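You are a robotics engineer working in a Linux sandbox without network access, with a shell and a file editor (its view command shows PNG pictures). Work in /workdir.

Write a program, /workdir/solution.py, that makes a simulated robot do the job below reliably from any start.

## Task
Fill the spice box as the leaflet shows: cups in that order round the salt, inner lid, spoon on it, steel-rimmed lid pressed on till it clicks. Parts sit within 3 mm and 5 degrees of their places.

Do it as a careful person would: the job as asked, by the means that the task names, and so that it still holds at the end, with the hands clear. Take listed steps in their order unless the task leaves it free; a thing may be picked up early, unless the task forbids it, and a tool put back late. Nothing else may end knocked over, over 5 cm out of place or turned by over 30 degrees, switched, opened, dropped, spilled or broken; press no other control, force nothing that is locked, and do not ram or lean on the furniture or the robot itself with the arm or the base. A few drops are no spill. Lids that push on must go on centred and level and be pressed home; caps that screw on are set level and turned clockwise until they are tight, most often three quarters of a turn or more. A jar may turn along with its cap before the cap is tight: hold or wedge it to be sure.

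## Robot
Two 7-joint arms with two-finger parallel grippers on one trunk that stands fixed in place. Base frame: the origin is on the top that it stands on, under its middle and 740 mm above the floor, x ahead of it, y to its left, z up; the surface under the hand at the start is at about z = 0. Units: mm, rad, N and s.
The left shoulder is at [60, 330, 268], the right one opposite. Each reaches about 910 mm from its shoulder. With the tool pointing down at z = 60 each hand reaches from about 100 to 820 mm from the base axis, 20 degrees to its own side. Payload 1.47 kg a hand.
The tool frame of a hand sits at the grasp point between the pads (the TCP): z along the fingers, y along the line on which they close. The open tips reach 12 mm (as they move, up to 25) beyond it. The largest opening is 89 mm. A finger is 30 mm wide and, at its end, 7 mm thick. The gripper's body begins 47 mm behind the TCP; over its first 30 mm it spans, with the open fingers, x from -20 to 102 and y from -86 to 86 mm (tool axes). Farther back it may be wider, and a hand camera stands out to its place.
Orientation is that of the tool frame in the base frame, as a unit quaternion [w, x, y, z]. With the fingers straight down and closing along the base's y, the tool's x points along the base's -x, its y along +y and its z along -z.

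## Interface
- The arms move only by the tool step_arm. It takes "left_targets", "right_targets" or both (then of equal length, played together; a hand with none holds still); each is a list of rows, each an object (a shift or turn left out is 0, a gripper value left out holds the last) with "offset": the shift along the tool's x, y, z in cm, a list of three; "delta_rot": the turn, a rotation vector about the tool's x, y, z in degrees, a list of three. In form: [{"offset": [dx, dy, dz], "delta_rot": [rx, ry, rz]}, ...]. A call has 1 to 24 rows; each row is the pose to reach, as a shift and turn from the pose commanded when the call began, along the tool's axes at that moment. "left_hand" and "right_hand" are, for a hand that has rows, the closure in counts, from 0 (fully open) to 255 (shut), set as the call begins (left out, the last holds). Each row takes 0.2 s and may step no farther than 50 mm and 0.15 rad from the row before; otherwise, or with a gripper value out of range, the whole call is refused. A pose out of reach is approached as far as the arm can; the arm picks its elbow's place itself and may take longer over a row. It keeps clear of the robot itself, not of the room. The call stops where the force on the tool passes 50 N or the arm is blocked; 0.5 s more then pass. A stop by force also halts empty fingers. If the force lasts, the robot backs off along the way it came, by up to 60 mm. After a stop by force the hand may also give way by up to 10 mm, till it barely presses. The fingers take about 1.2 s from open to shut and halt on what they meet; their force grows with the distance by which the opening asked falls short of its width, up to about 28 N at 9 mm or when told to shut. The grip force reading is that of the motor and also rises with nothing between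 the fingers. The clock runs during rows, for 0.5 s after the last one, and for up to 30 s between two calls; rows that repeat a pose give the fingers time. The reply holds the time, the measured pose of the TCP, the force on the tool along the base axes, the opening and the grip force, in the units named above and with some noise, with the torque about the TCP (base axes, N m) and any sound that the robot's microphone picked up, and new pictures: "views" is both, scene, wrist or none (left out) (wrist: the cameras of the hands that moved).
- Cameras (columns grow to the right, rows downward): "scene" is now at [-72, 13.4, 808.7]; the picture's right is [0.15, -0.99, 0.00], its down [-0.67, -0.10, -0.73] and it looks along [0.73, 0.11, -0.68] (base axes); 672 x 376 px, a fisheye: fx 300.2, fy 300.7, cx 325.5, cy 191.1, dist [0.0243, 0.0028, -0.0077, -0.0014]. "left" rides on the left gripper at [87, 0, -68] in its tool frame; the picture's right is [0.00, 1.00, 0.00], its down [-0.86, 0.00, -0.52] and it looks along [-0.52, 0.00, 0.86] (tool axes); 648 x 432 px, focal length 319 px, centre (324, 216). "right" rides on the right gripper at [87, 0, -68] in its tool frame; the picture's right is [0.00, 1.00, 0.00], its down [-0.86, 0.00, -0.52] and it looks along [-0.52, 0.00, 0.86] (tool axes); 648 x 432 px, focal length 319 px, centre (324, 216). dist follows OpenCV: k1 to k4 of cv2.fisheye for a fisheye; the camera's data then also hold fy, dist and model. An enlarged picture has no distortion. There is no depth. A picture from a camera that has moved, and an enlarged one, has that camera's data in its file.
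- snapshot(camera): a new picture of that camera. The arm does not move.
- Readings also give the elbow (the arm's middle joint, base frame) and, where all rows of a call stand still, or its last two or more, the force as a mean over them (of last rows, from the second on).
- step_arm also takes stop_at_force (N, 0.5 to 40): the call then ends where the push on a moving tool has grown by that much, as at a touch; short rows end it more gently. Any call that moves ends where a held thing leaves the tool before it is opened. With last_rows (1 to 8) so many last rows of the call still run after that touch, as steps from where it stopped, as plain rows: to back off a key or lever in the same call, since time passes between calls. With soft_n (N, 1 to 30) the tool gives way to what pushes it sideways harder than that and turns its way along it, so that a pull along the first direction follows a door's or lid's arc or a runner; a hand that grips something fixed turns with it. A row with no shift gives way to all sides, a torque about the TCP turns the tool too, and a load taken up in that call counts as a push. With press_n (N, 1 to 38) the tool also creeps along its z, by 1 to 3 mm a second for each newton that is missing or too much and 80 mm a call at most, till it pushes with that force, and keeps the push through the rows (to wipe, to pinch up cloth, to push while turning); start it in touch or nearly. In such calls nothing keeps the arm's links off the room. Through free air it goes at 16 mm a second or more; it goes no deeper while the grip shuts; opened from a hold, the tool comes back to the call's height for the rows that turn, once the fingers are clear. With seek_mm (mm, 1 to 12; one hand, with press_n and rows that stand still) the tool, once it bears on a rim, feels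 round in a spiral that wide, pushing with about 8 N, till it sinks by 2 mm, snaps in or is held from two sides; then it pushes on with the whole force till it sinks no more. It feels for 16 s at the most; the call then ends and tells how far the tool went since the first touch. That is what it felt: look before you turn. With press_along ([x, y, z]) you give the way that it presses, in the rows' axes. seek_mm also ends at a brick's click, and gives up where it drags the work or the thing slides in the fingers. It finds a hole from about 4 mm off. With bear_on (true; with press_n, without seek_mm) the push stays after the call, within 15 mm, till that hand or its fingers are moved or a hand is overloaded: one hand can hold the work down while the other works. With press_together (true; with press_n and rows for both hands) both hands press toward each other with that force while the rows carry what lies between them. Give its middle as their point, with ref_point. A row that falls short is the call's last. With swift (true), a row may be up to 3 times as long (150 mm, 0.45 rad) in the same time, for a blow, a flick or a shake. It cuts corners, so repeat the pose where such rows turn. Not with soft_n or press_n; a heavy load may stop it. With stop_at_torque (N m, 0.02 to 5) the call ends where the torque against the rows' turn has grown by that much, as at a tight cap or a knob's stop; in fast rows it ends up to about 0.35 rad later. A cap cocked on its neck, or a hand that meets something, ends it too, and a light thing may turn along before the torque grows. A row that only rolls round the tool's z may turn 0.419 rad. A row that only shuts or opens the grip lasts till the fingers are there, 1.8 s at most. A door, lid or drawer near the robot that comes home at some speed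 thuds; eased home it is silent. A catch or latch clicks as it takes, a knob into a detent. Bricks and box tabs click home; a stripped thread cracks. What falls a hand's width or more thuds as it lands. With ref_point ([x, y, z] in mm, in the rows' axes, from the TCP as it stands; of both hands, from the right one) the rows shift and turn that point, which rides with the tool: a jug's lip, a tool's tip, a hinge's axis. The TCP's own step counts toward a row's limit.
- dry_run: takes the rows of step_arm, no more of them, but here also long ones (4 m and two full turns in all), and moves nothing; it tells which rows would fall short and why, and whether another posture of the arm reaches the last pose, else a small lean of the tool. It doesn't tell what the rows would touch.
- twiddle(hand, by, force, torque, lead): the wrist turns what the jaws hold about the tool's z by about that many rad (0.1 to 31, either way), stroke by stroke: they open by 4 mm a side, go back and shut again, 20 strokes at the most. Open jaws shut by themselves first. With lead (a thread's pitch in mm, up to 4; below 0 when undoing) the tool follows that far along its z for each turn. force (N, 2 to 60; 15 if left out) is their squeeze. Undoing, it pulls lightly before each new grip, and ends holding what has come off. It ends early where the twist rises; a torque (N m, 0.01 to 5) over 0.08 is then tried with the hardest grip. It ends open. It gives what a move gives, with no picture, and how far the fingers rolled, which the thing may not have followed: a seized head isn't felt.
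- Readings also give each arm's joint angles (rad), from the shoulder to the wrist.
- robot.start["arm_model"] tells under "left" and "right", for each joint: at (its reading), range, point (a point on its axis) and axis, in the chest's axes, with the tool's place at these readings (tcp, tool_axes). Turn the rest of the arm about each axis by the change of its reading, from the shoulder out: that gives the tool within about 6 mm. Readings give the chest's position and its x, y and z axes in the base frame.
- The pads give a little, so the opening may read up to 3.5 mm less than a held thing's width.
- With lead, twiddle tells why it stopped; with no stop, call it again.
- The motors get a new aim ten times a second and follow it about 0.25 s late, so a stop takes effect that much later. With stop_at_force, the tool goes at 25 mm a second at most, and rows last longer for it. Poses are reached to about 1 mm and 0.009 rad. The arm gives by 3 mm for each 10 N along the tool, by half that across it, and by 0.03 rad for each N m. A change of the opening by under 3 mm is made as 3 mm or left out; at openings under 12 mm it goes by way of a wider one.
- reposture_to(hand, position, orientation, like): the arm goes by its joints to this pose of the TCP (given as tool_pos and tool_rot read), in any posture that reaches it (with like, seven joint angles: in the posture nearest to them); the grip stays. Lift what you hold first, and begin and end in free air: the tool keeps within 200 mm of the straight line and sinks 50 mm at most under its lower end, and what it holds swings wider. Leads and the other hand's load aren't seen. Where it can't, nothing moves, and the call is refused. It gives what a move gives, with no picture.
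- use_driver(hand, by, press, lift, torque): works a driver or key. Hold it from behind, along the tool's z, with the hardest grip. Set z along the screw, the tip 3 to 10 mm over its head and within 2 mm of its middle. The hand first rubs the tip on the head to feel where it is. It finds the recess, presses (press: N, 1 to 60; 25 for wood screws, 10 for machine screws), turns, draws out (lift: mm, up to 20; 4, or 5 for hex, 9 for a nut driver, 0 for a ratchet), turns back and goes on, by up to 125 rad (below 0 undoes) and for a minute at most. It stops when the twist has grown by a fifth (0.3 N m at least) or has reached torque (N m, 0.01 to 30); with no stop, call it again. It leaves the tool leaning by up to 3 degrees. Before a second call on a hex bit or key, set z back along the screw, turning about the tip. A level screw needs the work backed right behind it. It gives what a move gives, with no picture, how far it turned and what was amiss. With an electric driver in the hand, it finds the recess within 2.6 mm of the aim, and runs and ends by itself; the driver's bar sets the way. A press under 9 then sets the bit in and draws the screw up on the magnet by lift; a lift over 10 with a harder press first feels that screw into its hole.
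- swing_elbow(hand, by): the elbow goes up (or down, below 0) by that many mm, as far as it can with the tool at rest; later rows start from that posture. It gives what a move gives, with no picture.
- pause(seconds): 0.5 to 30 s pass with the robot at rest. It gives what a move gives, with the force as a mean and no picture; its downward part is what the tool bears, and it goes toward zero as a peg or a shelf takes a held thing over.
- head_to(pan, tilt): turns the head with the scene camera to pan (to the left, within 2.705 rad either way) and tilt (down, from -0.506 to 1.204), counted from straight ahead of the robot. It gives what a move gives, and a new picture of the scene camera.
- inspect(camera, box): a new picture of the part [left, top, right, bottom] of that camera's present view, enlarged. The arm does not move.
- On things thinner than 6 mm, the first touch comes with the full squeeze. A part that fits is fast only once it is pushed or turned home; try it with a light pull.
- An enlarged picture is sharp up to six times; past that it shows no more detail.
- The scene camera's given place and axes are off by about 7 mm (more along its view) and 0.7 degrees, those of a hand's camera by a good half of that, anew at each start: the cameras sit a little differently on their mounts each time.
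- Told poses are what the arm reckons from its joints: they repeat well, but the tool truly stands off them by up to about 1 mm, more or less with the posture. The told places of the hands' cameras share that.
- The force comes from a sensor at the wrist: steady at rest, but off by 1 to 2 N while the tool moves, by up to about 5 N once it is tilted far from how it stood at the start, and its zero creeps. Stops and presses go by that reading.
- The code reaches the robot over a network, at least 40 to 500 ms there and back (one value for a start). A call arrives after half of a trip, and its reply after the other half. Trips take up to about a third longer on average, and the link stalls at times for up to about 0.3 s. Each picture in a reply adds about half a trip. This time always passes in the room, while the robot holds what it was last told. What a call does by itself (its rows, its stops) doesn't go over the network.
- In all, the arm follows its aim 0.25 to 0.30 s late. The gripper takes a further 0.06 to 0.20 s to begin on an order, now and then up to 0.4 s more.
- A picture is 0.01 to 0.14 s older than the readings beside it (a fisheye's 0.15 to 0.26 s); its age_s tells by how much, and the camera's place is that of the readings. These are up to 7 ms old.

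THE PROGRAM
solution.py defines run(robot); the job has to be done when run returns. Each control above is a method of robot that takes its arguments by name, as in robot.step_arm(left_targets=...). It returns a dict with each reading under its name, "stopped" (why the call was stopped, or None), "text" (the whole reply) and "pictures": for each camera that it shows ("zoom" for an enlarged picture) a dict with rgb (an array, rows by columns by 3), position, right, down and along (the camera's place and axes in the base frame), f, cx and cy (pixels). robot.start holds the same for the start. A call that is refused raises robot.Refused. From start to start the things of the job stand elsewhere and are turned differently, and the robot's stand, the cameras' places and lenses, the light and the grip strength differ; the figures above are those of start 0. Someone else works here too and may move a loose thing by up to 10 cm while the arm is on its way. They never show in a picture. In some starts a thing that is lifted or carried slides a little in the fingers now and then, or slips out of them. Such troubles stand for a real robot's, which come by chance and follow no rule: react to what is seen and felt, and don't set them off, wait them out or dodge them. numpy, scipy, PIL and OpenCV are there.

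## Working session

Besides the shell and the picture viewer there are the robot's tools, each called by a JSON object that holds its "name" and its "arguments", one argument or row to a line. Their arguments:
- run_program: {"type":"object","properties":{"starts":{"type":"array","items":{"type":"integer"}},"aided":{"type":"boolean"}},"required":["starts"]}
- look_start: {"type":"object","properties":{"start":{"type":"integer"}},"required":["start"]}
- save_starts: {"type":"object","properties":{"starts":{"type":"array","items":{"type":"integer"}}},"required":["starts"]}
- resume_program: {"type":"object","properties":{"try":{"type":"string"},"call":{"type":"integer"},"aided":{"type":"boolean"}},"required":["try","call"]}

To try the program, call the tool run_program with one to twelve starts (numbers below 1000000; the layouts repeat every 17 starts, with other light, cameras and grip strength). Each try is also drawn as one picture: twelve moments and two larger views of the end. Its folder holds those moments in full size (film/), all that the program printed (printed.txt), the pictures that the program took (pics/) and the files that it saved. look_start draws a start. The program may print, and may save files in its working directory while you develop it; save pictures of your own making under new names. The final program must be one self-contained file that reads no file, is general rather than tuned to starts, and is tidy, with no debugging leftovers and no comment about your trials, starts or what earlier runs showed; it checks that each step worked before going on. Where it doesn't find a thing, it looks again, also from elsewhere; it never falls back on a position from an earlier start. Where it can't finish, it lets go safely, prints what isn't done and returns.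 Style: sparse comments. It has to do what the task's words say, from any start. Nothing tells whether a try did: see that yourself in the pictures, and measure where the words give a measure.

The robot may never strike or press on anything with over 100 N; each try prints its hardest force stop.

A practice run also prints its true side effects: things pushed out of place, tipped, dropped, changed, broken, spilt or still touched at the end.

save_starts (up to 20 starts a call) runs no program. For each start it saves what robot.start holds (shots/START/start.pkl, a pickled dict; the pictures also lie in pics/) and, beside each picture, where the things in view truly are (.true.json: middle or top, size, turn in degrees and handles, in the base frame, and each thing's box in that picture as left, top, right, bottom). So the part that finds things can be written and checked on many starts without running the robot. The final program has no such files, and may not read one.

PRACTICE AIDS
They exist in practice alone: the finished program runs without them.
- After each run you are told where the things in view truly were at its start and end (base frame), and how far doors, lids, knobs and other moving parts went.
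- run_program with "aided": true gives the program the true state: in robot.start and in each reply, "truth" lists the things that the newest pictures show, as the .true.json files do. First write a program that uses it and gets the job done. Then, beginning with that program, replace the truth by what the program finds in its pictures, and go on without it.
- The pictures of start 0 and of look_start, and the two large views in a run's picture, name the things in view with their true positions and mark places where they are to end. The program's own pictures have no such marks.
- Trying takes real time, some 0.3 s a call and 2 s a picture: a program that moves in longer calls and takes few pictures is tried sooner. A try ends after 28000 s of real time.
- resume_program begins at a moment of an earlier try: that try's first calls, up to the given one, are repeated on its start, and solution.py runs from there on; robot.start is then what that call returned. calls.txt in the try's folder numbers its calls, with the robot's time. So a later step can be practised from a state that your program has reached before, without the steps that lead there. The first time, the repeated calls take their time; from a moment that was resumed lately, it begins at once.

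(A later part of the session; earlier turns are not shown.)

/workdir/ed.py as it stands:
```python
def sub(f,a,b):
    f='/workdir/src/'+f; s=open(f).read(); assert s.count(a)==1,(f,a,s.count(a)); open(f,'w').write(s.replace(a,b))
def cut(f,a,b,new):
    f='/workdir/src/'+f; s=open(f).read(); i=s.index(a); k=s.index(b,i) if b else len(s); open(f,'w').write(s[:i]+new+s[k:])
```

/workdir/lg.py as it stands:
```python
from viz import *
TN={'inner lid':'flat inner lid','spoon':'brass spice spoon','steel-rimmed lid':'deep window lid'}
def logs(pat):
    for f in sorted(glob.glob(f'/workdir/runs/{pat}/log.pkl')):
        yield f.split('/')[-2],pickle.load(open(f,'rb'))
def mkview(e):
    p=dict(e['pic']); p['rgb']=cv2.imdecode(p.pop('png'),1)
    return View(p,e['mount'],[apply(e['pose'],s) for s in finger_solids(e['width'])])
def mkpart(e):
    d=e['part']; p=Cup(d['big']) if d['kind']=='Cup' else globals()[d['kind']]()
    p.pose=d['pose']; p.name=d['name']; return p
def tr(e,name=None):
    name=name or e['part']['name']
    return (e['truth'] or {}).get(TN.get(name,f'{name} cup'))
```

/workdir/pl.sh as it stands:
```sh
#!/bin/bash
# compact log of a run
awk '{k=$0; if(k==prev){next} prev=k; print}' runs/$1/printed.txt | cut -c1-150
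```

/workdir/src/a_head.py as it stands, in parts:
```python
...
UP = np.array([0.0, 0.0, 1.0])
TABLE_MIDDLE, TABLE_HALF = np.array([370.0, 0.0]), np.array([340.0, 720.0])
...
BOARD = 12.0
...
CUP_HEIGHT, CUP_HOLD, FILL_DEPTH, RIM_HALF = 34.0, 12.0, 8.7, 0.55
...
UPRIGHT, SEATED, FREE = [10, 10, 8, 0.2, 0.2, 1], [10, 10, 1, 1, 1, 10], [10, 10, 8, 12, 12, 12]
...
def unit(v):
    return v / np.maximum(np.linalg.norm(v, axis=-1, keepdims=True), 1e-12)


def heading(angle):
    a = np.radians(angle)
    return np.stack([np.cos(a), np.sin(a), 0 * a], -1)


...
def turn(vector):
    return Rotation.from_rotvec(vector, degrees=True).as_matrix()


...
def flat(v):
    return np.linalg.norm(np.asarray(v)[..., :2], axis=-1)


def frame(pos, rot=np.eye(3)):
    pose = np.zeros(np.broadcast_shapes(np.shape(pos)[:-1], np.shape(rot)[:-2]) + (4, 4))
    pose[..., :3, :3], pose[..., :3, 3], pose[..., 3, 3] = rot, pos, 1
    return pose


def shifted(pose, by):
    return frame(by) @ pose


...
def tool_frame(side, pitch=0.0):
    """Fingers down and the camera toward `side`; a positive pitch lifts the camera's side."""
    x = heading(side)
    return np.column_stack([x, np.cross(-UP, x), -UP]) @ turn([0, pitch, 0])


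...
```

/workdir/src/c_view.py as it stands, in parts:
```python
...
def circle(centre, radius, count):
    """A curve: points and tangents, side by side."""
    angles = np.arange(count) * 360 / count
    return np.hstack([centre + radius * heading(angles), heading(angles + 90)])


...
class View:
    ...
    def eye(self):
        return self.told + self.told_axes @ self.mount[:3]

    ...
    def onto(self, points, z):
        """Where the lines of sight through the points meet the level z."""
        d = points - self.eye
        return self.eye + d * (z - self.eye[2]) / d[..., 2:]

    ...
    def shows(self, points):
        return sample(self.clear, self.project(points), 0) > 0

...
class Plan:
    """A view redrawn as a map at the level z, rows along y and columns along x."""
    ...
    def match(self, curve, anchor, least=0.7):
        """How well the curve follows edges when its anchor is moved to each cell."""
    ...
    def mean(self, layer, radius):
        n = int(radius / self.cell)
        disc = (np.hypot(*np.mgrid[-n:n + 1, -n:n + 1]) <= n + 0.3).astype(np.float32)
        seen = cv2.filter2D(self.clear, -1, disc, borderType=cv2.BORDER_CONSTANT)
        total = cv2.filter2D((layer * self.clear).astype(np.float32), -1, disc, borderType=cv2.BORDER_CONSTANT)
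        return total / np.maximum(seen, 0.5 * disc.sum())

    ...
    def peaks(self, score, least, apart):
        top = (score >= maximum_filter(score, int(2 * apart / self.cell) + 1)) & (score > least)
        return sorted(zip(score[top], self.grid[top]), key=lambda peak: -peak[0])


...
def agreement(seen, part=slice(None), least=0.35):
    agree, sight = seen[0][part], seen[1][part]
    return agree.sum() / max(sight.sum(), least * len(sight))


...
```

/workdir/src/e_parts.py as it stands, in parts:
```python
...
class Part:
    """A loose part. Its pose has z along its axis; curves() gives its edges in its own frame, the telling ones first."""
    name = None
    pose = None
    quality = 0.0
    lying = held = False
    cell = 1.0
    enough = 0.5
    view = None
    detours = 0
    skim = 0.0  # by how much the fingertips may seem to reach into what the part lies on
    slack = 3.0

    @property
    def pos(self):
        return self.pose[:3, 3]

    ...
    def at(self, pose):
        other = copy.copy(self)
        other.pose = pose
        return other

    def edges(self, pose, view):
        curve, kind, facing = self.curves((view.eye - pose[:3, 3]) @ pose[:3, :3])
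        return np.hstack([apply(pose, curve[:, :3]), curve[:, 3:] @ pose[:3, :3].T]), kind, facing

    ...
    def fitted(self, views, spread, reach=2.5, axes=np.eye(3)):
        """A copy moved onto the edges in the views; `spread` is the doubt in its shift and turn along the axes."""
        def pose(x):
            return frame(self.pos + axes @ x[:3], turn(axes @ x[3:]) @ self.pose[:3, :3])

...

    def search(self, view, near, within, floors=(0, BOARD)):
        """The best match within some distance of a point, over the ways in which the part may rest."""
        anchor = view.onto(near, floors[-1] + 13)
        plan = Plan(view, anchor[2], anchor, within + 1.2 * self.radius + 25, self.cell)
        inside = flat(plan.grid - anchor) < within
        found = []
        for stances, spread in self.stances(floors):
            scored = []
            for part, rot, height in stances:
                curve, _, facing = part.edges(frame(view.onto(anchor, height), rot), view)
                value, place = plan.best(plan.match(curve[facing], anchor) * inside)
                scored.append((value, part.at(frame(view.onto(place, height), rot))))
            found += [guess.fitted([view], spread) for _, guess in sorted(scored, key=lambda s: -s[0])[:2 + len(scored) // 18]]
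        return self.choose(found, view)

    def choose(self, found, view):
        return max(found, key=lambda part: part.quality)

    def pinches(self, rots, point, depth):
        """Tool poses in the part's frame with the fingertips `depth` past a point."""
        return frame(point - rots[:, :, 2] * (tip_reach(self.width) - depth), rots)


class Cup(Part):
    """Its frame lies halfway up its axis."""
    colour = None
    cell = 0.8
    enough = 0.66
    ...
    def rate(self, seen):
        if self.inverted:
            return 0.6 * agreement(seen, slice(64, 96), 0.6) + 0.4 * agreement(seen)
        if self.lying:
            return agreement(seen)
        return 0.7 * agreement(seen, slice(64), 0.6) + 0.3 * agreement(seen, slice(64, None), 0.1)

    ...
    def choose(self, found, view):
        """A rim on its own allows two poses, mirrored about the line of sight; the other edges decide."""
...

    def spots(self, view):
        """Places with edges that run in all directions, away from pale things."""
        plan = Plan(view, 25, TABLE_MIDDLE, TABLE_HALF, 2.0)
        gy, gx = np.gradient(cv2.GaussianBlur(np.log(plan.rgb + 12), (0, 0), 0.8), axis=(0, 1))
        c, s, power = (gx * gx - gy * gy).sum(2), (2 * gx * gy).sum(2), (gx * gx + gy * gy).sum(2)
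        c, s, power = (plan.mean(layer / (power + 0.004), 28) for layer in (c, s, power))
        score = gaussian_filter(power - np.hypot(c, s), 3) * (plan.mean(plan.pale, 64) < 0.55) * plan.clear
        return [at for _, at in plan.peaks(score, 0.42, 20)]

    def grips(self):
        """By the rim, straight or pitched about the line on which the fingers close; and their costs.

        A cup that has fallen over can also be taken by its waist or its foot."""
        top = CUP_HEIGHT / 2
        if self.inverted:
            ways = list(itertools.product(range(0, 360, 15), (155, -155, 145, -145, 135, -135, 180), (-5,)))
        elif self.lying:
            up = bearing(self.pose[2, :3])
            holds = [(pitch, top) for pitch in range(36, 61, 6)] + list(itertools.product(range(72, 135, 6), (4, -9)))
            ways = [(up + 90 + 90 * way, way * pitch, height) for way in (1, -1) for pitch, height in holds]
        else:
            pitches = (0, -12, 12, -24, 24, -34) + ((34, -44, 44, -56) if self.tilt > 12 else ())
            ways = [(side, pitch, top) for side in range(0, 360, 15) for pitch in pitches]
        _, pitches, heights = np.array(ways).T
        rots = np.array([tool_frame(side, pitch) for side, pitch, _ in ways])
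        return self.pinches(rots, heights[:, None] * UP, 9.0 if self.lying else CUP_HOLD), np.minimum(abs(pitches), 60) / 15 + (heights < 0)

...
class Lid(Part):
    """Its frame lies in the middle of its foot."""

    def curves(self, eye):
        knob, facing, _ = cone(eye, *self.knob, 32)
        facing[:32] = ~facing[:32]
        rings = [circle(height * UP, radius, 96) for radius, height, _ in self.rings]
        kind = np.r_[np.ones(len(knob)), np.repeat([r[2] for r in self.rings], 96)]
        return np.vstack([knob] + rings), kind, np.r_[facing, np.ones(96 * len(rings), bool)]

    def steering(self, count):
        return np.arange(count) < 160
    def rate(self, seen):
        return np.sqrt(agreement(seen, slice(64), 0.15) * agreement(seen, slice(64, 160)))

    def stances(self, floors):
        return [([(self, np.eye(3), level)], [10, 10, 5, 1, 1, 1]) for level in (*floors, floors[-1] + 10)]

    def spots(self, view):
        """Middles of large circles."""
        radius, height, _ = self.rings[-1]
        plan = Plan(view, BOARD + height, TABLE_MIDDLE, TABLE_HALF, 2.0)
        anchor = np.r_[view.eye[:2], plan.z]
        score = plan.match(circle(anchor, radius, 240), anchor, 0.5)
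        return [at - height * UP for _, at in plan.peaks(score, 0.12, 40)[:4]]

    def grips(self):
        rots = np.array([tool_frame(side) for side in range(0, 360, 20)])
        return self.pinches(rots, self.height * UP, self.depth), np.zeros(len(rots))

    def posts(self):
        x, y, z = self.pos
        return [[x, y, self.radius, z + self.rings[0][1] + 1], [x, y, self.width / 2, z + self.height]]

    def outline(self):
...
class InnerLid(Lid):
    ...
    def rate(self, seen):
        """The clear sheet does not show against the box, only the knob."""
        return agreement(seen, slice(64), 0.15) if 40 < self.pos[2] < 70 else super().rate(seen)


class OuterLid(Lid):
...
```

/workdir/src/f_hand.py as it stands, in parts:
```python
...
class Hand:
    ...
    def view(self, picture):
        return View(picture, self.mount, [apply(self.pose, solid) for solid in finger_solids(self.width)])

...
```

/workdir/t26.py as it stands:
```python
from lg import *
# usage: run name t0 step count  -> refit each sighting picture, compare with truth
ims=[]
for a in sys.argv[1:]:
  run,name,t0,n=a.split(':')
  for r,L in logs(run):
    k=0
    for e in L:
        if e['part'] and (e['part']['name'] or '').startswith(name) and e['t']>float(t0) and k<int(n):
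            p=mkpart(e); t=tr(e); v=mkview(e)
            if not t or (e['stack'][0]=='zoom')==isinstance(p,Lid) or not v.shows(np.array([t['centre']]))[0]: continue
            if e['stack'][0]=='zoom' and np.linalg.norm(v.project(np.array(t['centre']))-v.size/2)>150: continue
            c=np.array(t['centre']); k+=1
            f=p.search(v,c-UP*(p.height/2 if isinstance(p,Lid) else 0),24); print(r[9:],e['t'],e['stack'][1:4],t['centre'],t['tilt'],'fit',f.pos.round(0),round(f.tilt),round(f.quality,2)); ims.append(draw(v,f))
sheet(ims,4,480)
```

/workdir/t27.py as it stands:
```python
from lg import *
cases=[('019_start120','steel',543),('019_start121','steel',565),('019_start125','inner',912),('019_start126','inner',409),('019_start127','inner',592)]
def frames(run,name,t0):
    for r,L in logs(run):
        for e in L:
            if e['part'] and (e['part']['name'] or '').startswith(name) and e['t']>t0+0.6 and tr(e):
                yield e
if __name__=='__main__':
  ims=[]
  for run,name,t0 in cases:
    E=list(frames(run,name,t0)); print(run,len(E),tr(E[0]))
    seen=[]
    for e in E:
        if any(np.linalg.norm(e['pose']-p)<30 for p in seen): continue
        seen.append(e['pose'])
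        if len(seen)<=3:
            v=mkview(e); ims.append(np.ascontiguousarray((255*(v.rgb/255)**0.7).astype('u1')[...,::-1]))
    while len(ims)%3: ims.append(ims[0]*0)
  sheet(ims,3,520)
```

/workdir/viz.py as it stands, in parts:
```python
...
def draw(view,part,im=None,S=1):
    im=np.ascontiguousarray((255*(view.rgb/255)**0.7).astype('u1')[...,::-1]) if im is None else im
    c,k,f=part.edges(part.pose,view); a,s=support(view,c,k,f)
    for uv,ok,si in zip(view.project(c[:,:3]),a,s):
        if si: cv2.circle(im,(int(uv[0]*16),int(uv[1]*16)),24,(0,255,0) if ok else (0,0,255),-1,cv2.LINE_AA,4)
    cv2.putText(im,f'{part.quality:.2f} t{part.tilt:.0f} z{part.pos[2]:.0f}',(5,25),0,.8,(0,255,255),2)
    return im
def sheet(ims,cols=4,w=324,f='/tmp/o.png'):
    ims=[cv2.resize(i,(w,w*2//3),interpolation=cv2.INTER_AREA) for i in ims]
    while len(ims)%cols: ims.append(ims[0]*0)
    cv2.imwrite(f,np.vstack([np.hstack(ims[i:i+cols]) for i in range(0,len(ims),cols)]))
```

View /tmp/o.png

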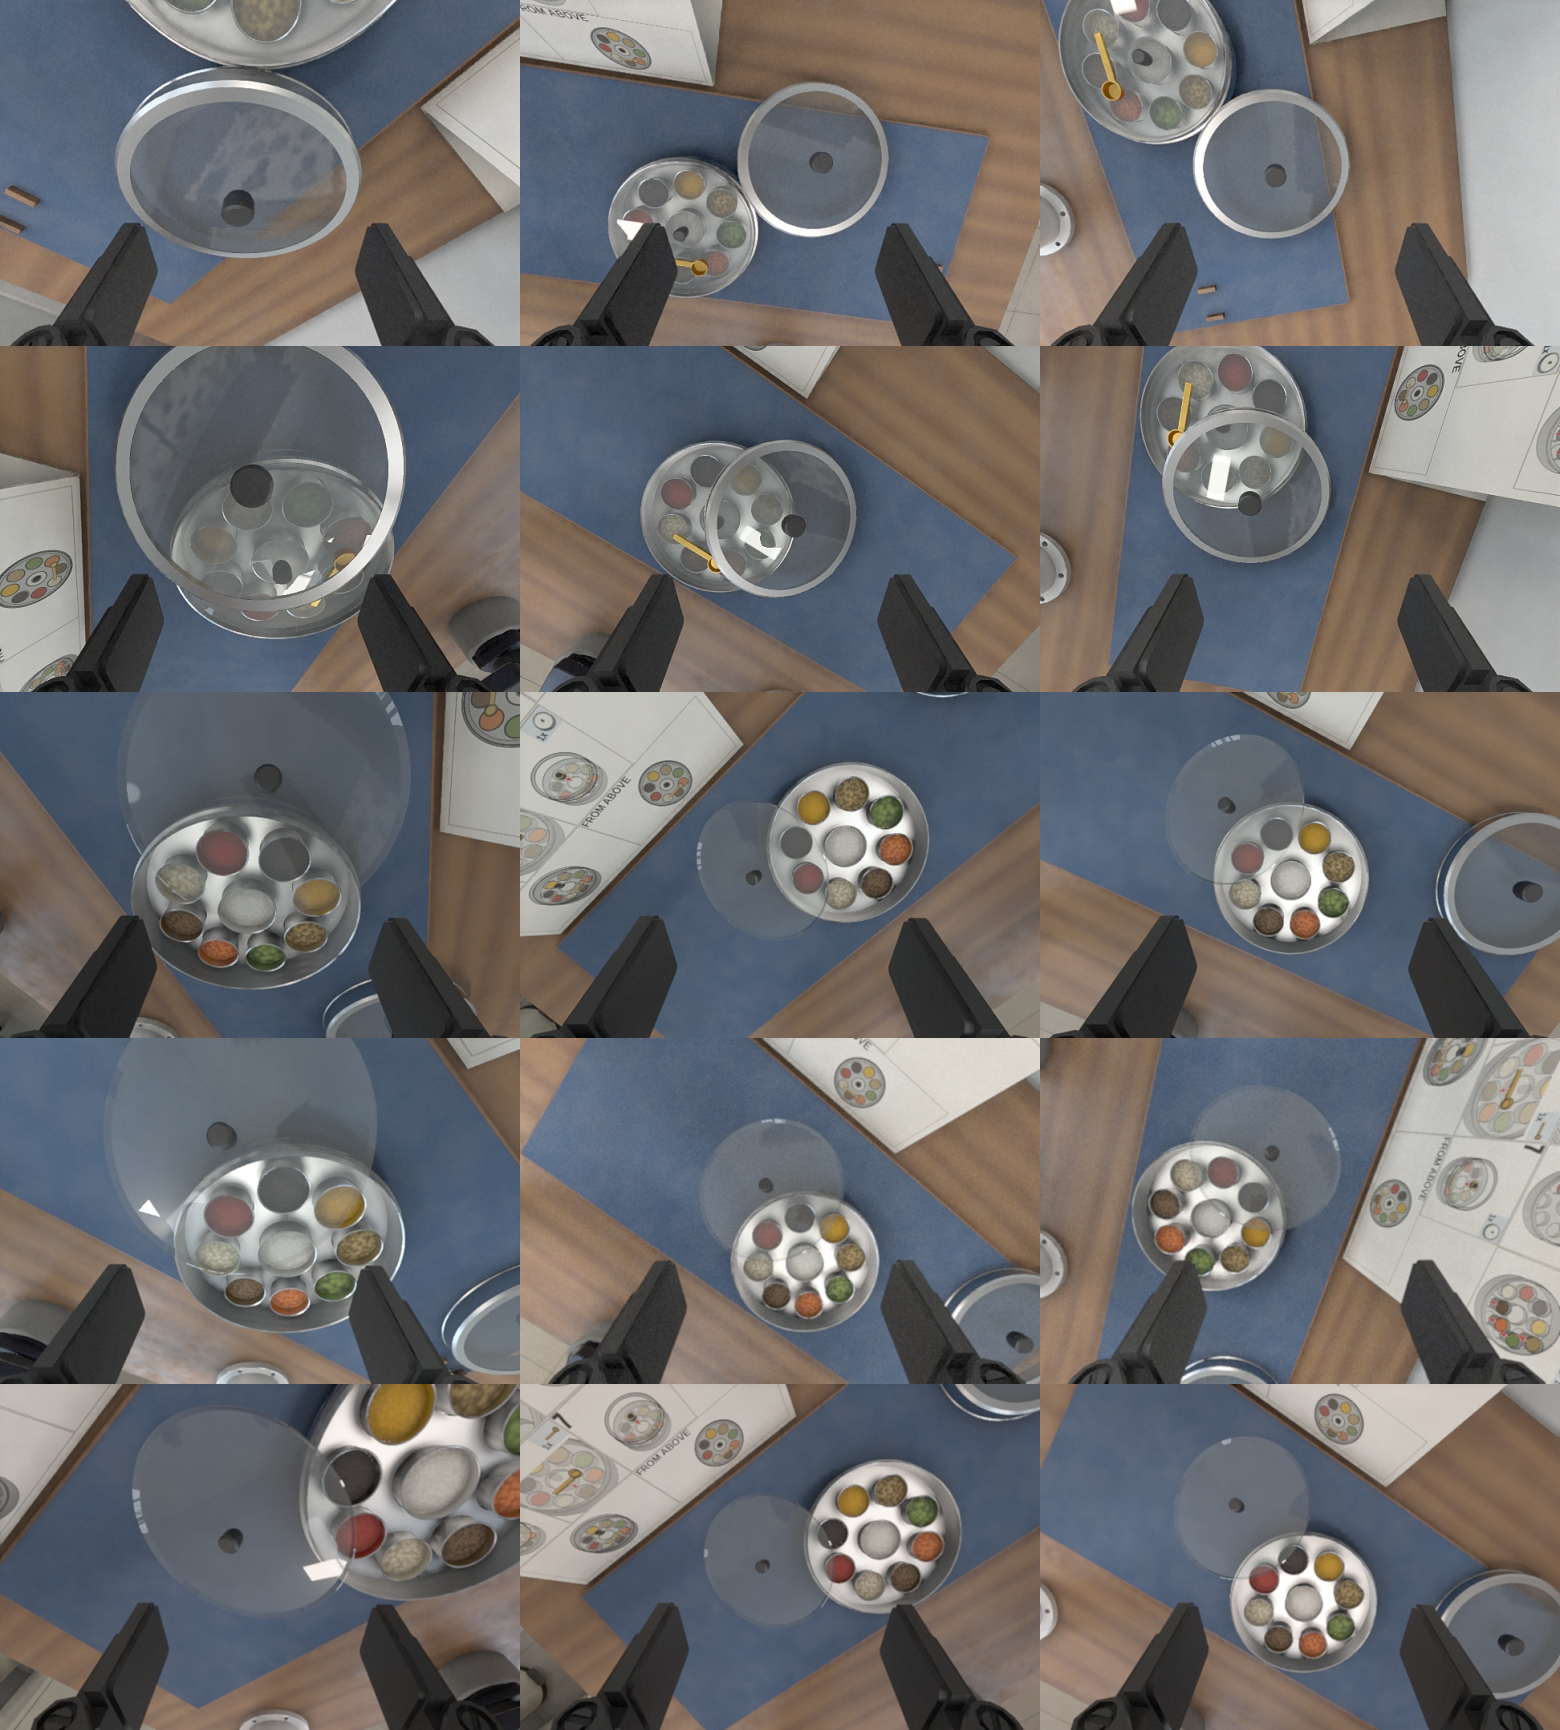

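```bash
cd /workdir && cp -r src src_019 && python3 - <<'E'
from ed import *
cut('e_parts.py',"    def search(self, view, near","    def pinches(",'''    def search(self, view, near, within, floors=(0, BOARD)):
        """The best match within some distance of a point, over the ways in which the part may rest."""
        anchor = view.onto(near, floors[-1] + 13)
        plan = Plan(view, anchor[2], anchor, within + 1.2 * self.radius + 25, self.cell)
        inside = flat(plan.grid - anchor) < within
        found = []
        for stances, spread in self.stances(floors):
            scored = []
            for part, rot, height in stances:
                curve, _, facing = part.edges(frame(view.onto(anchor, height), rot), view)
                value, place = plan.best(plan.match(curve[facing], anchor) * inside)
                scored.append((value, part.at(frame(view.onto(place, height), rot))))
            found += [guess.fitted([view], spread, self.reach)
                      for _, guess in sorted(scored, key=lambda s: -s[0])[:2 + len(scored) // 18]]
        best = max(found, key=Part.merit)
        if 0.6 * self.enough < best.quality < 0.9:
            found += [guess.fitted([view], FREE) for guess in best.lookalikes(view)]
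        return max(found, key=Part.merit)

    def merit(self):
        return self.quality + 0.05 * (self.tilt < 1.5) - 0.05 * (36 < self.tilt < 70)

    def lookalikes(self, view):
        """Other poses that show much the same edges: nearer and farther ones."""
        return [self.at(shifted(self.pose, by * unit(view.eye - self.pos))) for by in (-7, 7, 14)]

''')
cut('e_parts.py',"    def choose(self, found, view):","    def spots(self, view):",'''    def lookalikes(self, view):
        """A rim on its own also allows the pose that is mirrored about the line of sight."""
        rot = turn(180 * unit(view.eye - self.rim)) @ self.pose[:3, :3]
        return super().lookalikes(view) + [self.at(frame(self.rim - CUP_HEIGHT / 2 * rot[:, 2], rot))] * (not self.lying)

''')
sub('e_parts.py',"    cell = 1.0\n    enough = 0.5","    cell, reach = 1.0, 2.5\n    enough = 0.5")
sub('e_parts.py','''    """Its frame lies in the middle of its foot."""
''','''    """Its frame lies in the middle of its foot."""
    cell, reach = 1.5, 4
''')
sub('e_parts.py','''        return [([(self, np.eye(3), level)], [10, 10, 5, 1, 1, 1]) for level in (*floors, floors[-1] + 10)]
''','''        level = [([(self, np.eye(3), floor)], [10, 10, 5, 1, 1, 1]) for floor in floors]
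        leaning = [(self, turn(tilt * heading(a)), BOARD - 3 + self.radius * np.sin(np.radians(tilt)))
                   for tilt, step in ((6, 45), (12, 30), (18, 20), (24, 15), (30, 15)) for a in range(0, 360, step)]
        return level + [(leaning, FREE)]
''')
sub('e_parts.py','''        """The clear sheet does not show against the box, only the knob."""
        return agreement(seen, slice(64), 0.15) if 40 < self.pos[2] < 70 else super().rate(seen)
''','''        """The clear sheet hardly shows against the box, only the knob."""
        boxed = 40 < self.pos[2] < 70 and self.tilt < 6
        return max(super().rate(seen), 0.7 * boxed * agreement(seen, slice(64), 0.15))
''')
E
cat > t28.py <<'E'
from t27 import *
ims=[]
for run,name,t0 in cases:
    seen=[]
    for e in frames(run,name,t0):
        if any(np.linalg.norm(e['pose']-p)<20 for p in seen): continue
        seen.append(e['pose']); p=mkpart(e); t=tr(e); v=mkview(e); c=np.array(t['centre'])
        if not v.shows(c[None])[0]: continue
        t1=time.time(); S=p.spots(v); d=[flat(v.onto(s,25)-v.onto(c,25)) for s in S]
        k=int(np.argmin(d)); f=p.search(v,S[k],32)
        print(run[9:],e['t'],'eye',round(np.linalg.norm(v.eye-c)),'spot',k,round(d[k]),'err',(f.pos+f.pose[:3,2]*p.height/2-c).round(1),round(f.tilt),t['tilt'],round(f.quality,2),round(time.time()-t1,1))
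        if len(seen)<=4: ims.append(draw(v,f))
sheet(ims,4,400)
E
python3 t28.py
```

```text
120 546.1 eye 232 spot 0 27 err [ 1.  -1.9  0.1] 11 11 0.9 1.6
120 549.9 eye 351 spot 0 13 err [ 0.4 -1.3 -2.6] 11 11 0.98 1.3
120 553.0 eye 351 spot 0 13 err [-0.2 -1.3 -2.7] 11 11 0.94 1.3
120 558.0 eye 350 spot 0 12 err [ 0.7 -2.3 -2.6] 10 11 0.95 1.3
120 576.3 eye 450 spot 0 11 err [ 2.5 -2.1 -3.4] 11 11 1.0 1.3
120 579.1 eye 194 spot 0 27 err [ 0.7 -1.1  0.2] 11 11 0.92 1.5
120 582.8 eye 351 spot 0 4 err [-0.5 -0.5 -3.1] 11 11 0.96 1.3
120 586.2 eye 352 spot 0 2 err [-0.5 -0.2 -2.3] 11 11 1.0 1.4
120 591.1 eye 351 spot 0 10 err [ 0.3 -1.3 -2.6] 11 11 0.99 1.3
121 568.0 eye 188 spot 0 78 err [-54.7  76.6 -13.6] 9 19 0.28 1.7
121 571.1 eye 339 spot 0 16 err [-0.7  0.9 -2.6] 19 19 0.97 1.4
121 574.2 eye 338 spot 0 16 err [-0.6  0.6 -2.5] 18 19 0.98 1.3
121 579.4 eye 338 spot 0 17 err [-0.5  1.  -3. ] 19 19 0.93 1.3
121 597.4 eye 422 spot 0 14 err [ 0.1  1.8 -4.2] 19 19 0.98 1.4
121 603.1 eye 464 spot 0 7 err [ 1.7  5.  -2.2] 19 19 0.98 1.4
125 915.2 eye 179 spot 3 117 err [ -59.1 -108.2  -11.2] 15 25 0.22 1.4
125 918.8 eye 340 spot 1 132 err [ -37.7 -106.7    8. ] 30 25 0.41 1.2
125 922.2 eye 341 spot 1 131 err [ -34.7 -109.9   10.7] 31 25 0.4 1.2
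125 927.0 eye 341 spot 0 130 err [ -67.5 -117.2  -55.6] 1 25 0.13 1.2
125 929.3 eye 447 spot 2 13 err [-0.9 -1.  -1.8] 25 25 0.88 1.2
125 942.0 eye 503 spot 1 158 err [ -60.4 -102.4  -51.1] 1 25 0.1 1.2
125 1041.7 eye 301 spot 3 116 err [-78.8 -42.5   3.9] 32 25 0.29 1.3
125 1045.2 eye 359 spot 1 133 err [ -55.2 -109.1  -33.1] 4 25 0.24 1.2
125 1052.7 eye 360 spot 1 145 err [ -55.8 -111.2    4.9] 23 25 0.38 1.2
125 1057.9 eye 362 spot 0 136 err [ -63.4 -119.4  -52.3] 0 25 0.23 1.1
125 1097.5 eye 290 spot 3 109 err [-82.3 -43.2  -6.7] 26 25 0.31 1.4
125 1122.4 eye 362 spot 1 137 err [ -61.6 -117.6  -51.1] 0 25 0.11 1.1
126 411.8 eye 185 spot 0 119 err [ -40.5 -155.2  -49.9] 0 25 0.19 1.3
126 417.0 eye 340 spot 0 120 err [ -47.2 -121.9  -40.3] 1 25 0.18 1.1
126 420.0 eye 340 spot 0 119 err [-40.2 -99.4   5.8] 34 25 0.33 1.2
126 424.9 eye 341 spot 0 122 err [-60.7 -96.6  -6.8] 21 25 0.44 1.2
126 430.5 eye 490 spot 0 18 err [ 0.5 -7.1 -9.9] 21 25 0.79 1.1
126 442.4 eye 459 spot 1 142 err [ -50.7 -124.3   -4.4] 18 25 0.12 1.1
127 595.5 eye 219 spot 0 170 err [ -78.2 -141.2   -7.5] 8 18 0.25 1.3
127 597.1 eye 361 spot 0 169 err [ -58.4 -131.7    6. ] 43 18 0.27 1.2
127 600.2 eye 360 spot 3 9 err [0.6 0.9 1.7] 18 18 0.82 1.2
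127 605.4 eye 360 spot 0 157 err [ -73.9 -147.   -27.5] 1 18 0.26 1.1
127 607.6 eye 450 spot 3 5 err [-1.4  0.5  2.1] 18 18 0.85 1.1
127 613.5 eye 494 spot 0 13 err [  1.5  -6.4 -12.2] 16 18 0.76 1.2
```

```bash
cd /workdir && python3 - <<'E'
from ed import *
cut('e_parts.py','''        """Middles of large circles."""''',"    def grips(self):\n        rots = np.array([tool_frame(side) for side in range(0, 360, 20)])",'''        """Dark grey dots of the knob's size, darker than all round them."""
        plan = Plan(view, BOARD + 0.8 * self.height, TABLE_MIDDLE, TABLE_HALF, 2.0)
        red, _, blue = np.log(plan.rgb.transpose(2, 0, 1) + 12)
        dot, step = plan.mean(blue, self.width / 3), self.width / plan.cell
        around = [np.roll(dot, np.rint(step * way[:2]).astype(int), (0, 1)) for way in heading(np.arange(0, 360, 30))]
        around = np.sort(np.where(np.array(around) > 0.9 * dot.max(initial=0) * 0, around, 0), 0)
        score = (around[1] - dot - abs(plan.mean(red - blue, self.width / 3))) * (plan.mean(plan.clear, self.width) > 0.99)
        return [at - 0.8 * self.height * UP for _, at in plan.peaks(score, 0.03, 20)[:12]]

''')
E
cat > t29.py <<'E'
from t27 import *
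from collections import Counter
def rank(v,p,t):
    c=np.array(t['centre'])+UP*p.height*0.3
    if not v.shows(c[None]+np.r_[30*heading(np.arange(0,360,45)),[[0,0,0]]]).all(): return None
    S=p.spots(v); z=BOARD+.8*p.height
    d=[flat(s-v.onto(c,z)) for s in S]
    k=[i for i,x in enumerate(d) if x<16]
    return (k[0] if k else 99),len(S)
R={}
for run,name,t0 in cases:
    seen=[]
    for e in frames(run,name,t0):
        if any(np.linalg.norm(e['pose']-p)<20 for p in seen): continue
        seen.append(e['pose']); R.setdefault(run,[]).append(rank(mkview(e),mkpart(e),tr(e)))
    print(run,R[run])
for r,L in list(logs('018_*'))+list(logs('017_*')):
    out=[]
    for e in L:
        if 'overviews' in e['stack'] and e['stack'][0]=='look':
            v=mkview(e)
            for p in (InnerLid(),OuterLid()):
                t=tr(e,p.name)
                if t and (x:=rank(v,p,t)): out.append((p.name[0],*x))
    print(r,out)
E
python3 t29.py
```

```text
019_start120 [(0, 4), (0, 6), (1, 7), (1, 10), None, None, (2, 12), (0, 5), (0, 8), (1, 7), (0, 6)]
019_start121 [(1, 11), (0, 10), (0, 9), (1, 12), None, None, (2, 11), (0, 3)]
019_start125 [(1, 8), (0, 12), (0, 8), (0, 10), (2, 12), None, None, None, None, (0, 8), (0, 7), (0, 6), (0, 7), (0, 7)]
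019_start126 [(0, 6), (0, 6), (0, 12), (0, 9), None, None, (0, 10), None]
019_start127 [(0, 6), (0, 11), (1, 6), (0, 9), (2, 12), (0, 1), None, None]
018_start102 [('i', 5, 12), ('i', 0, 3), ('s', 0, 9)]
018_start103 [('i', 0, 9), ('i', 0, 2), ('s', 0, 12)]
018_start112 [('i', 6, 12), ('i', 0, 7), ('s', 2, 12), ('s', 0, 7)]
018_start114 [('i', 5, 12), ('i', 0, 4), ('s', 2, 12), ('s', 0, 8)]
018_start115 [('i', 10, 12), ('i', 0, 7), ('s', 0, 8)]
018_start116 [('i', 2, 12), ('i', 0, 2), ('s', 2, 12)]
018_start117 [('i', 0, 12), ('i', 3, 8), ('s', 2, 12)]
017_start102 [('i', 5, 12), ('i', 0, 2), ('s', 0, 9)]
017_start103 [('i', 0, 10), ('i', 0, 2), ('s', 0, 12)]
017_start104 [('i', 5, 12), ('i', 0, 5), ('s', 2, 12), ('s', 0, 8)]
017_start111 [('i', 0, 12), ('i', 3, 12), ('s', 2, 10)]
017_start112 [('i', 4, 12), ('i', 0, 5), ('s', 2, 12), ('s', 0, 10)]
017_start113 [('i', 0, 12), ('i', 0, 2), ('s', 2, 12), ('s', 0, 12)]
017_start114 [('i', 6, 12), ('i', 0, 5), ('s', 2, 12), ('s', 0, 10)]
017_start115 [('i', 10, 12), ('i', 0, 7), ('s', 0, 8), ('i', 9, 12), ('i', 0, 10), ('i', 8, 12), ('i', 0, 8), ('s', 1, 6), ('i', 9, 12), ('i', 0, 8), ('i', 8, 12), ('i', 0, 8)]
017_start116 [('i', 2, 12), ('i', 0, 2), ('s', 2, 12), ('i', 0, 12), ('i', 0, 2)]
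017_start117 [('i', 0, 12), ('i', 3, 8), ('s', 2, 12)]
017_start118 [('i', 6, 12), ('i', 0, 3), ('s', 0, 6)]
```

```bash
cd /workdir && python3 - <<'E'
from ed import *
cut('e_parts.py','''        """Dark grey dots of the knob's size''',"    def grips(self):\n        rots = np.array([tool_frame(side) for side in range(0, 360, 20)])",'''        """Dark grey dots of the knob's size, first those in the middle of a large circle."""
        plan = Plan(view, BOARD + 0.8 * self.height, TABLE_MIDDLE, TABLE_HALF, 2.0)
        red, _, blue = np.log(plan.rgb.transpose(2, 0, 1) + 12)
        dot, tint = plan.mean(blue, self.width / 3), abs(plan.mean(red - blue, self.width / 3))
        steps = np.rint(heading(np.arange(0, 360, 30))[:, :2] * self.width / plan.cell).astype(int)
        around = np.sort([np.roll(dot, step, (0, 1)) for step in steps], 0)[1]
        knob = (around - dot - tint) * (plan.mean(plan.clear, self.width) > 0.99)
        anchor = np.r_[view.eye[:2], plan.z]
        ring = maximum_filter(plan.match(circle(anchor, self.rings[-1][0], 240), anchor, 0.5), 15)
        score = (knob > 0.03) * (ring + 0.2 * np.tanh(knob / 0.2))
        return [at - 0.8 * self.height * UP for _, at in plan.peaks(score, 0.05, 30)[:4]]

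''')
E
python3 t29.py
```

```text
019_start120 [(0, 4), (0, 4), (0, 4), (0, 4), None, None, (1, 4), (0, 4), (0, 4), (0, 4), (0, 4)]
019_start121 [(1, 4), (0, 4), (0, 4), (0, 4), None, None, (0, 4), (0, 3)]
019_start125 [(3, 4), (1, 4), (3, 4), (3, 4), (1, 4), None, None, None, None, (2, 4), (3, 4), (1, 4), (3, 4), (2, 4)]
019_start126 [(3, 4), (1, 4), (2, 4), (1, 4), None, None, (1, 4), None]
019_start127 [(2, 4), (1, 4), (2, 4), (1, 4), (1, 4), (0, 1), None, None]
018_start102 [('i', 2, 4), ('i', 0, 2), ('s', 0, 4)]
018_start103 [('i', 0, 4), ('i', 0, 2), ('s', 0, 4)]
018_start112 [('i', 2, 4), ('i', 0, 4), ('s', 1, 4), ('s', 0, 4)]
018_start114 [('i', 1, 4), ('i', 0, 4), ('s', 1, 4), ('s', 0, 4)]
018_start115 [('i', 3, 4), ('i', 0, 4), ('s', 0, 4)]
018_start116 [('i', 0, 4), ('i', 0, 2), ('s', 0, 4)]
018_start117 [('i', 1, 4), ('i', 1, 4), ('s', 1, 4)]
017_start102 [('i', 2, 4), ('i', 0, 2), ('s', 0, 4)]
017_start103 [('i', 0, 4), ('i', 0, 2), ('s', 0, 4)]
017_start104 [('i', 1, 4), ('i', 0, 4), ('s', 0, 4), ('s', 0, 4)]
017_start111 [('i', 1, 4), ('i', 1, 4), ('s', 0, 4)]
017_start112 [('i', 1, 4), ('i', 0, 4), ('s', 1, 4), ('s', 0, 4)]
017_start113 [('i', 0, 4), ('i', 0, 2), ('s', 1, 4), ('s', 1, 4)]
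017_start114 [('i', 1, 4), ('i', 0, 4), ('s', 1, 4), ('s', 0, 4)]
017_start115 [('i', 3, 4), ('i', 0, 4), ('s', 0, 4), ('i', 1, 4), ('i', 0, 4), ('i', 1, 4), ('i', 0, 4), ('s', 0, 4), ('i', 1, 4), ('i', 0, 4), ('i', 1, 4), ('i', 0, 4)]
017_start116 [('i', 0, 4), ('i', 0, 2), ('s', 0, 4), ('i', 0, 4), ('i', 0, 2)]
017_start117 [('i', 1, 4), ('i', 1, 4), ('s', 0, 4)]
017_start118 [('i', 3, 4), ('i', 0, 3), ('s', 0, 4)]
```

```bash
cd /workdir && python3 - <<'E'
from ed import *
sub('e_parts.py',"plan.peaks(score, 0.05, 30)[:4]]","plan.peaks(score, 0.05, 30)[:6]]")
sub('e_parts.py','''        boxed = 40 < self.pos[2] < 70 and self.tilt < 6
        return max(super().rate(seen), 0.7 * boxed * agreement(seen, slice(64), 0.15))
''','''        covering = self.boxed and self.pos[2] < 70 and self.tilt < 6
        return max(super().rate(seen), 0.8 * covering * agreement(seen, slice(64), 0.15))
''')
sub('e_parts.py',"    lying = held = False","    lying = held = boxed = False")
sub('e_parts.py','''        return [[x, y, self.radius, z + self.rings[0][1] + 1], [x, y, self.width / 2, z + self.height]]
''','''        edge = self.rings[0][1] + 1 + self.radius * flat(self.pose[:3, 2])
        return [[x, y, self.radius, z + edge], [x, y, self.width / 2, z + self.height]]
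''')
sub('e_parts.py','''            found += [guess.fitted([view], spread, self.reach)
                      for _, guess in sorted(scored, key=lambda s: -s[0])[:2 + len(scored) // 18]]
        best = max(found, key=Part.merit)
        if 0.6 * self.enough < best.quality < 0.9:
''','''            found += [guess.fitted([view], spread, self.reach)
                      for _, guess in sorted(scored, key=lambda s: -s[0])[:2 + len(scored) // 18]]
        best = max(found, key=Part.merit)
        if best.quality > 0.6 * self.enough:
''')
E
python3 t28.py | cut -c1-100; python3 t26.py 019_start124:salt:60:8 019_start128:salt:60:8 | cut -c1-160; grep -n INJECT runs/019_start12[48]/printed.txt
```

```text
120 546.1 eye 232 spot 0 21 err [ 1.  -2.   0.1] 11 11 0.9 1.7
120 549.9 eye 351 spot 0 9 err [ 0.4 -1.3 -2.6] 11 11 0.98 1.4
120 553.0 eye 351 spot 0 9 err [-0.2 -1.3 -2.7] 11 11 0.94 1.4
120 558.0 eye 350 spot 0 9 err [ 0.7 -2.3 -2.6] 10 11 0.95 1.4
120 576.3 eye 450 spot 1 3 err [ 2.5 -2.1 -3.4] 11 11 1.0 1.4
120 579.1 eye 194 spot 0 8 err [ 0.7 -1.2  0.2] 11 11 0.94 1.6
120 582.8 eye 351 spot 0 12 err [-0.5 -0.5 -3.1] 11 11 0.96 1.3
120 586.2 eye 352 spot 0 13 err [-0.5 -0.2 -2.3] 11 11 1.0 1.3
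120 591.1 eye 351 spot 0 14 err [ 0.2 -1.3 -2.8] 11 11 1.0 1.4
121 568.0 eye 188 spot 1 20 err [-0.1  1.3 -0.8] 19 19 0.99 1.5
121 571.1 eye 339 spot 0 11 err [-0.7  0.9 -2.6] 19 19 0.97 1.3
121 574.2 eye 338 spot 0 12 err [-0.6  0.6 -2.5] 18 19 0.98 1.4
121 579.4 eye 338 spot 0 12 err [-0.5  1.  -3. ] 19 19 0.93 1.3
121 597.4 eye 422 spot 0 9 err [ 0.1  1.8 -4.2] 19 19 0.98 1.3
121 603.1 eye 464 spot 0 20 err [ 1.7  5.  -2.2] 19 19 0.98 1.4
125 915.2 eye 179 spot 3 6 err [1.2 0.  0.3] 25 25 0.82 1.3
125 918.8 eye 340 spot 1 7 err [ 1.2 -0.4 -0. ] 25 25 0.9 1.3
125 922.2 eye 341 spot 3 7 err [ 1.9 -0.8 -0.6] 25 25 0.85 1.3
125 927.0 eye 341 spot 3 7 err [ 0.7  0.  -0.9] 24 25 0.84 1.3
125 929.3 eye 447 spot 1 6 err [-1.  -0.9 -1.7] 25 25 0.89 1.4
125 942.0 eye 503 spot 2 11 err [  2.9   8.4 -13.6] 19 25 0.76 1.3
125 1041.7 eye 301 spot 3 13 err [ 0.9 -1.8 -0.9] 24 25 0.59 1.5
125 1045.2 eye 359 spot 2 6 err [ 1.  -0.5 -0.8] 24 25 0.83 1.3
125 1052.7 eye 360 spot 3 6 err [ 0.8 -0.4 -0.9] 25 25 0.87 1.2
125 1057.9 eye 362 spot 1 7 err [ 0.8 -1.2 -0.2] 25 25 0.83 1.2
125 1097.5 eye 290 spot 3 16 err [ 1.5  2.7 -4.1] 24 25 0.69 1.5
125 1122.4 eye 362 spot 2 8 err [ 0.4 -0.8 -1.1] 24 25 0.82 1.3
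126 411.8 eye 185 spot 3 6 err [-0.4  0.2  0.6] 25 25 0.75 1.3
126 417.0 eye 340 spot 1 3 err [ 0.  -0.3  0.5] 25 25 0.84 1.3
126 420.0 eye 340 spot 2 4 err [ 0.1 -0.3  0.5] 25 25 0.85 1.3
126 424.9 eye 341 spot 1 6 err [ 0.8 -0.3  0.8] 26 25 0.81 1.3
126 430.5 eye 490 spot 0 11 err [-1.7  0.5  2.5] 25 25 0.81 1.3
126 442.4 eye 459 spot 1 8 err [-0.  -0.6  0.4] 24 25 0.75 1.3
127 595.5 eye 219 spot 2 11 err [0.4 0.4 0.6] 18 18 0.85 1.4
127 597.1 eye 361 spot 1 4 err [-0.2  1.1  1.8] 19 18 0.81 1.3
127 600.2 eye 360 spot 2 4 err [0.5 0.8 1.5] 18 18 0.81 1.2
127 605.4 eye 360 spot 1 5 err [-0.1  0.3  1.4] 18 18 0.83 1.3
127 607.6 eye 450 spot 1 6 err [-1.   0.   0.4] 18 18 0.85 1.3
127 613.5 eye 494 spot 0 11 err [  1.5  -6.4 -12.2] 16 18 0.76 1.2
124 98.5 ['sighting', 'recognise', 'locate'] [154.0, 115.0, 17.0] 0 fit [154. 116.  18.] 1 0.9
124 100.5 ['take', 'shift', 'work_on'] [154.0, 115.0, 17.0] 0 fit [154. 116.  18.] 1 0.93
124 119.5 ['sighting', 'recognise', 'locate'] [78.0, 120.0, 17.0] 180 fit [ 76. 120.  16.] 180 0.9
124 123.9 ['sighting', 'recognise', 'locate'] [78.0, 120.0, 17.0] 180 fit [ 78. 120.  19.] 178 0.73
124 123.9 ['sighting', 'recognise', 'locate'] [78.0, 120.0, 17.0] 180 fit [ 78. 120.  19.] 178 0.76
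124 123.9 ['sighting', 'recognise', 'locate'] [78.0, 120.0, 17.0] 180 fit [ 78. 120.  19.] 178 0.75
124 128.9 ['take', 'shift', 'work_on'] [78.0, 120.0, 17.0] 180 fit [ 79. 120.  18.] 179 0.91
124 150.3 ['sighting', 'recognise', 'locate'] [291.0, 221.0, 38.0] 84 fit [292. 223.  37.] 82 0.87
128 108.6 ['sighting', 'recognise', 'locate'] [242.0, 546.0, 29.0] 0 fit [242. 545.  29.] 1 0.85
128 115.1 ['sighting', 'recognise', 'locate'] [274.0, 490.0, 29.0] 0 fit [274. 489.  29.] 1 0.96
128 120.5 ['sighting', 'recognise', 'locate'] [274.0, 490.0, 29.0] 0 fit [274. 489.  29.] 1 0.84
128 123.2 ['take', 'shift', 'work_on'] [274.0, 490.0, 29.0] 0 fit [274. 489.  30.] 0 0.87
128 137.3 ['sighting', 'recognise', 'locate'] [312.0, 452.0, 35.0] 16 fit [312. 451.  35.] 15 0.84
128 137.3 ['sighting', 'recognise', 'locate'] [312.0, 452.0, 35.0] 16 fit [312. 451.  35.] 15 0.87
128 143.8 ['sighting', 'recognise', 'locate'] [312.0, 452.0, 35.0] 16 fit [307. 453.  13.] 179 0.6
128 150.4 ['sighting', 'recognise', 'locate'] [312.0, 452.0, 35.0] 16 fit [309. 453.  29.] 178 0.53
runs/019_start124/printed.txt:49:INJECT salt 2 109.9
runs/019_start128/printed.txt:56:INJECT salt 2 133.7
```

```bash
cd /workdir && python3 t26.py 019_start124:salt:151:8 019_start128:salt:140:8 | cut -c1-160; ./pl.sh 019_start128 | sed -n 56,85p
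```

```text
124 161.3 ['sighting', 'recognise', 'locate'] [291.0, 221.0, 38.0] 84 fit [291. 221.  39.] 83 0.91
124 161.3 ['sighting', 'recognise', 'locate'] [291.0, 221.0, 38.0] 84 fit [290. 220.  38.] 82 0.71
124 161.3 ['sighting', 'recognise', 'locate'] [291.0, 221.0, 38.0] 84 fit [297. 229.  32.] 87 0.69
124 172.5 ['sighting', 'recognise', 'locate'] [291.0, 221.0, 38.0] 84 fit [288. 212.  32.] 79 0.65
124 172.5 ['sighting', 'recognise', 'locate'] [291.0, 221.0, 38.0] 84 fit [291. 221.  39.] 83 0.92
124 172.5 ['sighting', 'recognise', 'locate'] [291.0, 221.0, 38.0] 84 fit [295. 222.  39.] 81 0.73
124 179.2 ['sighting', 'recognise', 'locate'] [291.0, 221.0, 38.0] 84 fit [288. 222.  27.] 83 0.77
124 179.2 ['sighting', 'recognise', 'locate'] [291.0, 221.0, 38.0] 84 fit [287. 222.  26.] 84 0.78
128 143.8 ['sighting', 'recognise', 'locate'] [312.0, 452.0, 35.0] 16 fit [307. 453.  13.] 179 0.6
128 150.4 ['sighting', 'recognise', 'locate'] [312.0, 452.0, 35.0] 16 fit [309. 453.  29.] 178 0.53
128 159.8 ['sighting', 'recognise', 'locate'] [312.0, 452.0, 35.0] 16 fit [298. 454.  37.] 44 0.7
128 168.0 ['sighting', 'recognise', 'locate'] [312.0, 452.0, 35.0] 16 fit [305. 448.  14.] 173 0.46
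128 168.0 ['sighting', 'recognise', 'locate'] [312.0, 452.0, 35.0] 16 fit [307. 449.  22.] 174 0.64
128 172.3 ['sighting', 'recognise', 'locate'] [312.0, 452.0, 35.0] 16 fit [312. 451.  33.] 15 0.85
128 178.2 ['sighting', 'recognise', 'locate'] [312.0, 452.0, 35.0] 16 fit [307. 448.  23.] 175 0.48
128 178.2 ['sighting', 'recognise', 'locate'] [312.0, 452.0, 35.0] 16 fit [312. 451.  34.] 15 0.79
INJECT salt 2 133.7
Trying again: injected slip
   see salt [327.2 414.3  30.1] 84.1 0.22
   see salt [310.4 457.2  31.5] 179.4 0.51
   see salt [311.2 454.7  29.5] 16.7 0.6
   see salt [314.9 399.   30.2] 88.5 0.31
   see salt [307.2 452.6  14.2] 179.2 0.57
   see salt [179.4 190.5  17.3] 173.0 0.51
   see salt [347.5 406.4  30.3] 90.9 0.3
   see salt [308.7 453.1  28.7] 178.2 0.52
   see salt [561.1 571.5  31.1] 80.5 0.48
   see salt [185.9  83.5  32.4] 83.9 0.52
   see salt [315.  398.3  31. ] 88.6 0.32
   see salt [311.8 450.4  33.6] 14.3 0.73
      colour [ 0.07  0.07  5.21 -4.5 ] 2 [ 2. 76.]
 plan salt True left 2.0 side 11 lean 6 [-0.5 -0.6 -0.1  2.8  0.1  1.  -0.4]
   see salt [307.  447.4  30.4] 83.6 0.41
   see salt [306.1 448.1  19.4] 175.4 0.6
   see salt [312.2 450.8  33.5] 14.5 0.84
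      colour [ 0.07  0.07  5.15 -4.51] 3 [ 3. 74.]
 plan salt True left 2.0 side 14 lean 7 [-0.5 -0.6 -0.1  2.8  0.1  1.  -0.4]
   see salt [306.3 447.3  20.1] 176.5 0.5
   see salt [306.3 446.6  30.2] 85.1 0.48
   see salt [307.3 448.3  25.9] 11.2 0.48
   see salt [312.4 450.8  33.4] 14.6 0.82
      colour [ 0.07  0.07  5.08 -4.47] 3 [ 3. 71.]
 plan salt True left 2.0 side 14 lean 7 [-0.5 -0.6 -0.1  2.8  0.1  1.  -0.4]
   see salt [309.  448.3  32.6] 177.4 0.47
   see salt [306.5 447.2  21. ] 178.0 0.5
   see salt [306.8 446.8  28.5] 83.5 0.45
```

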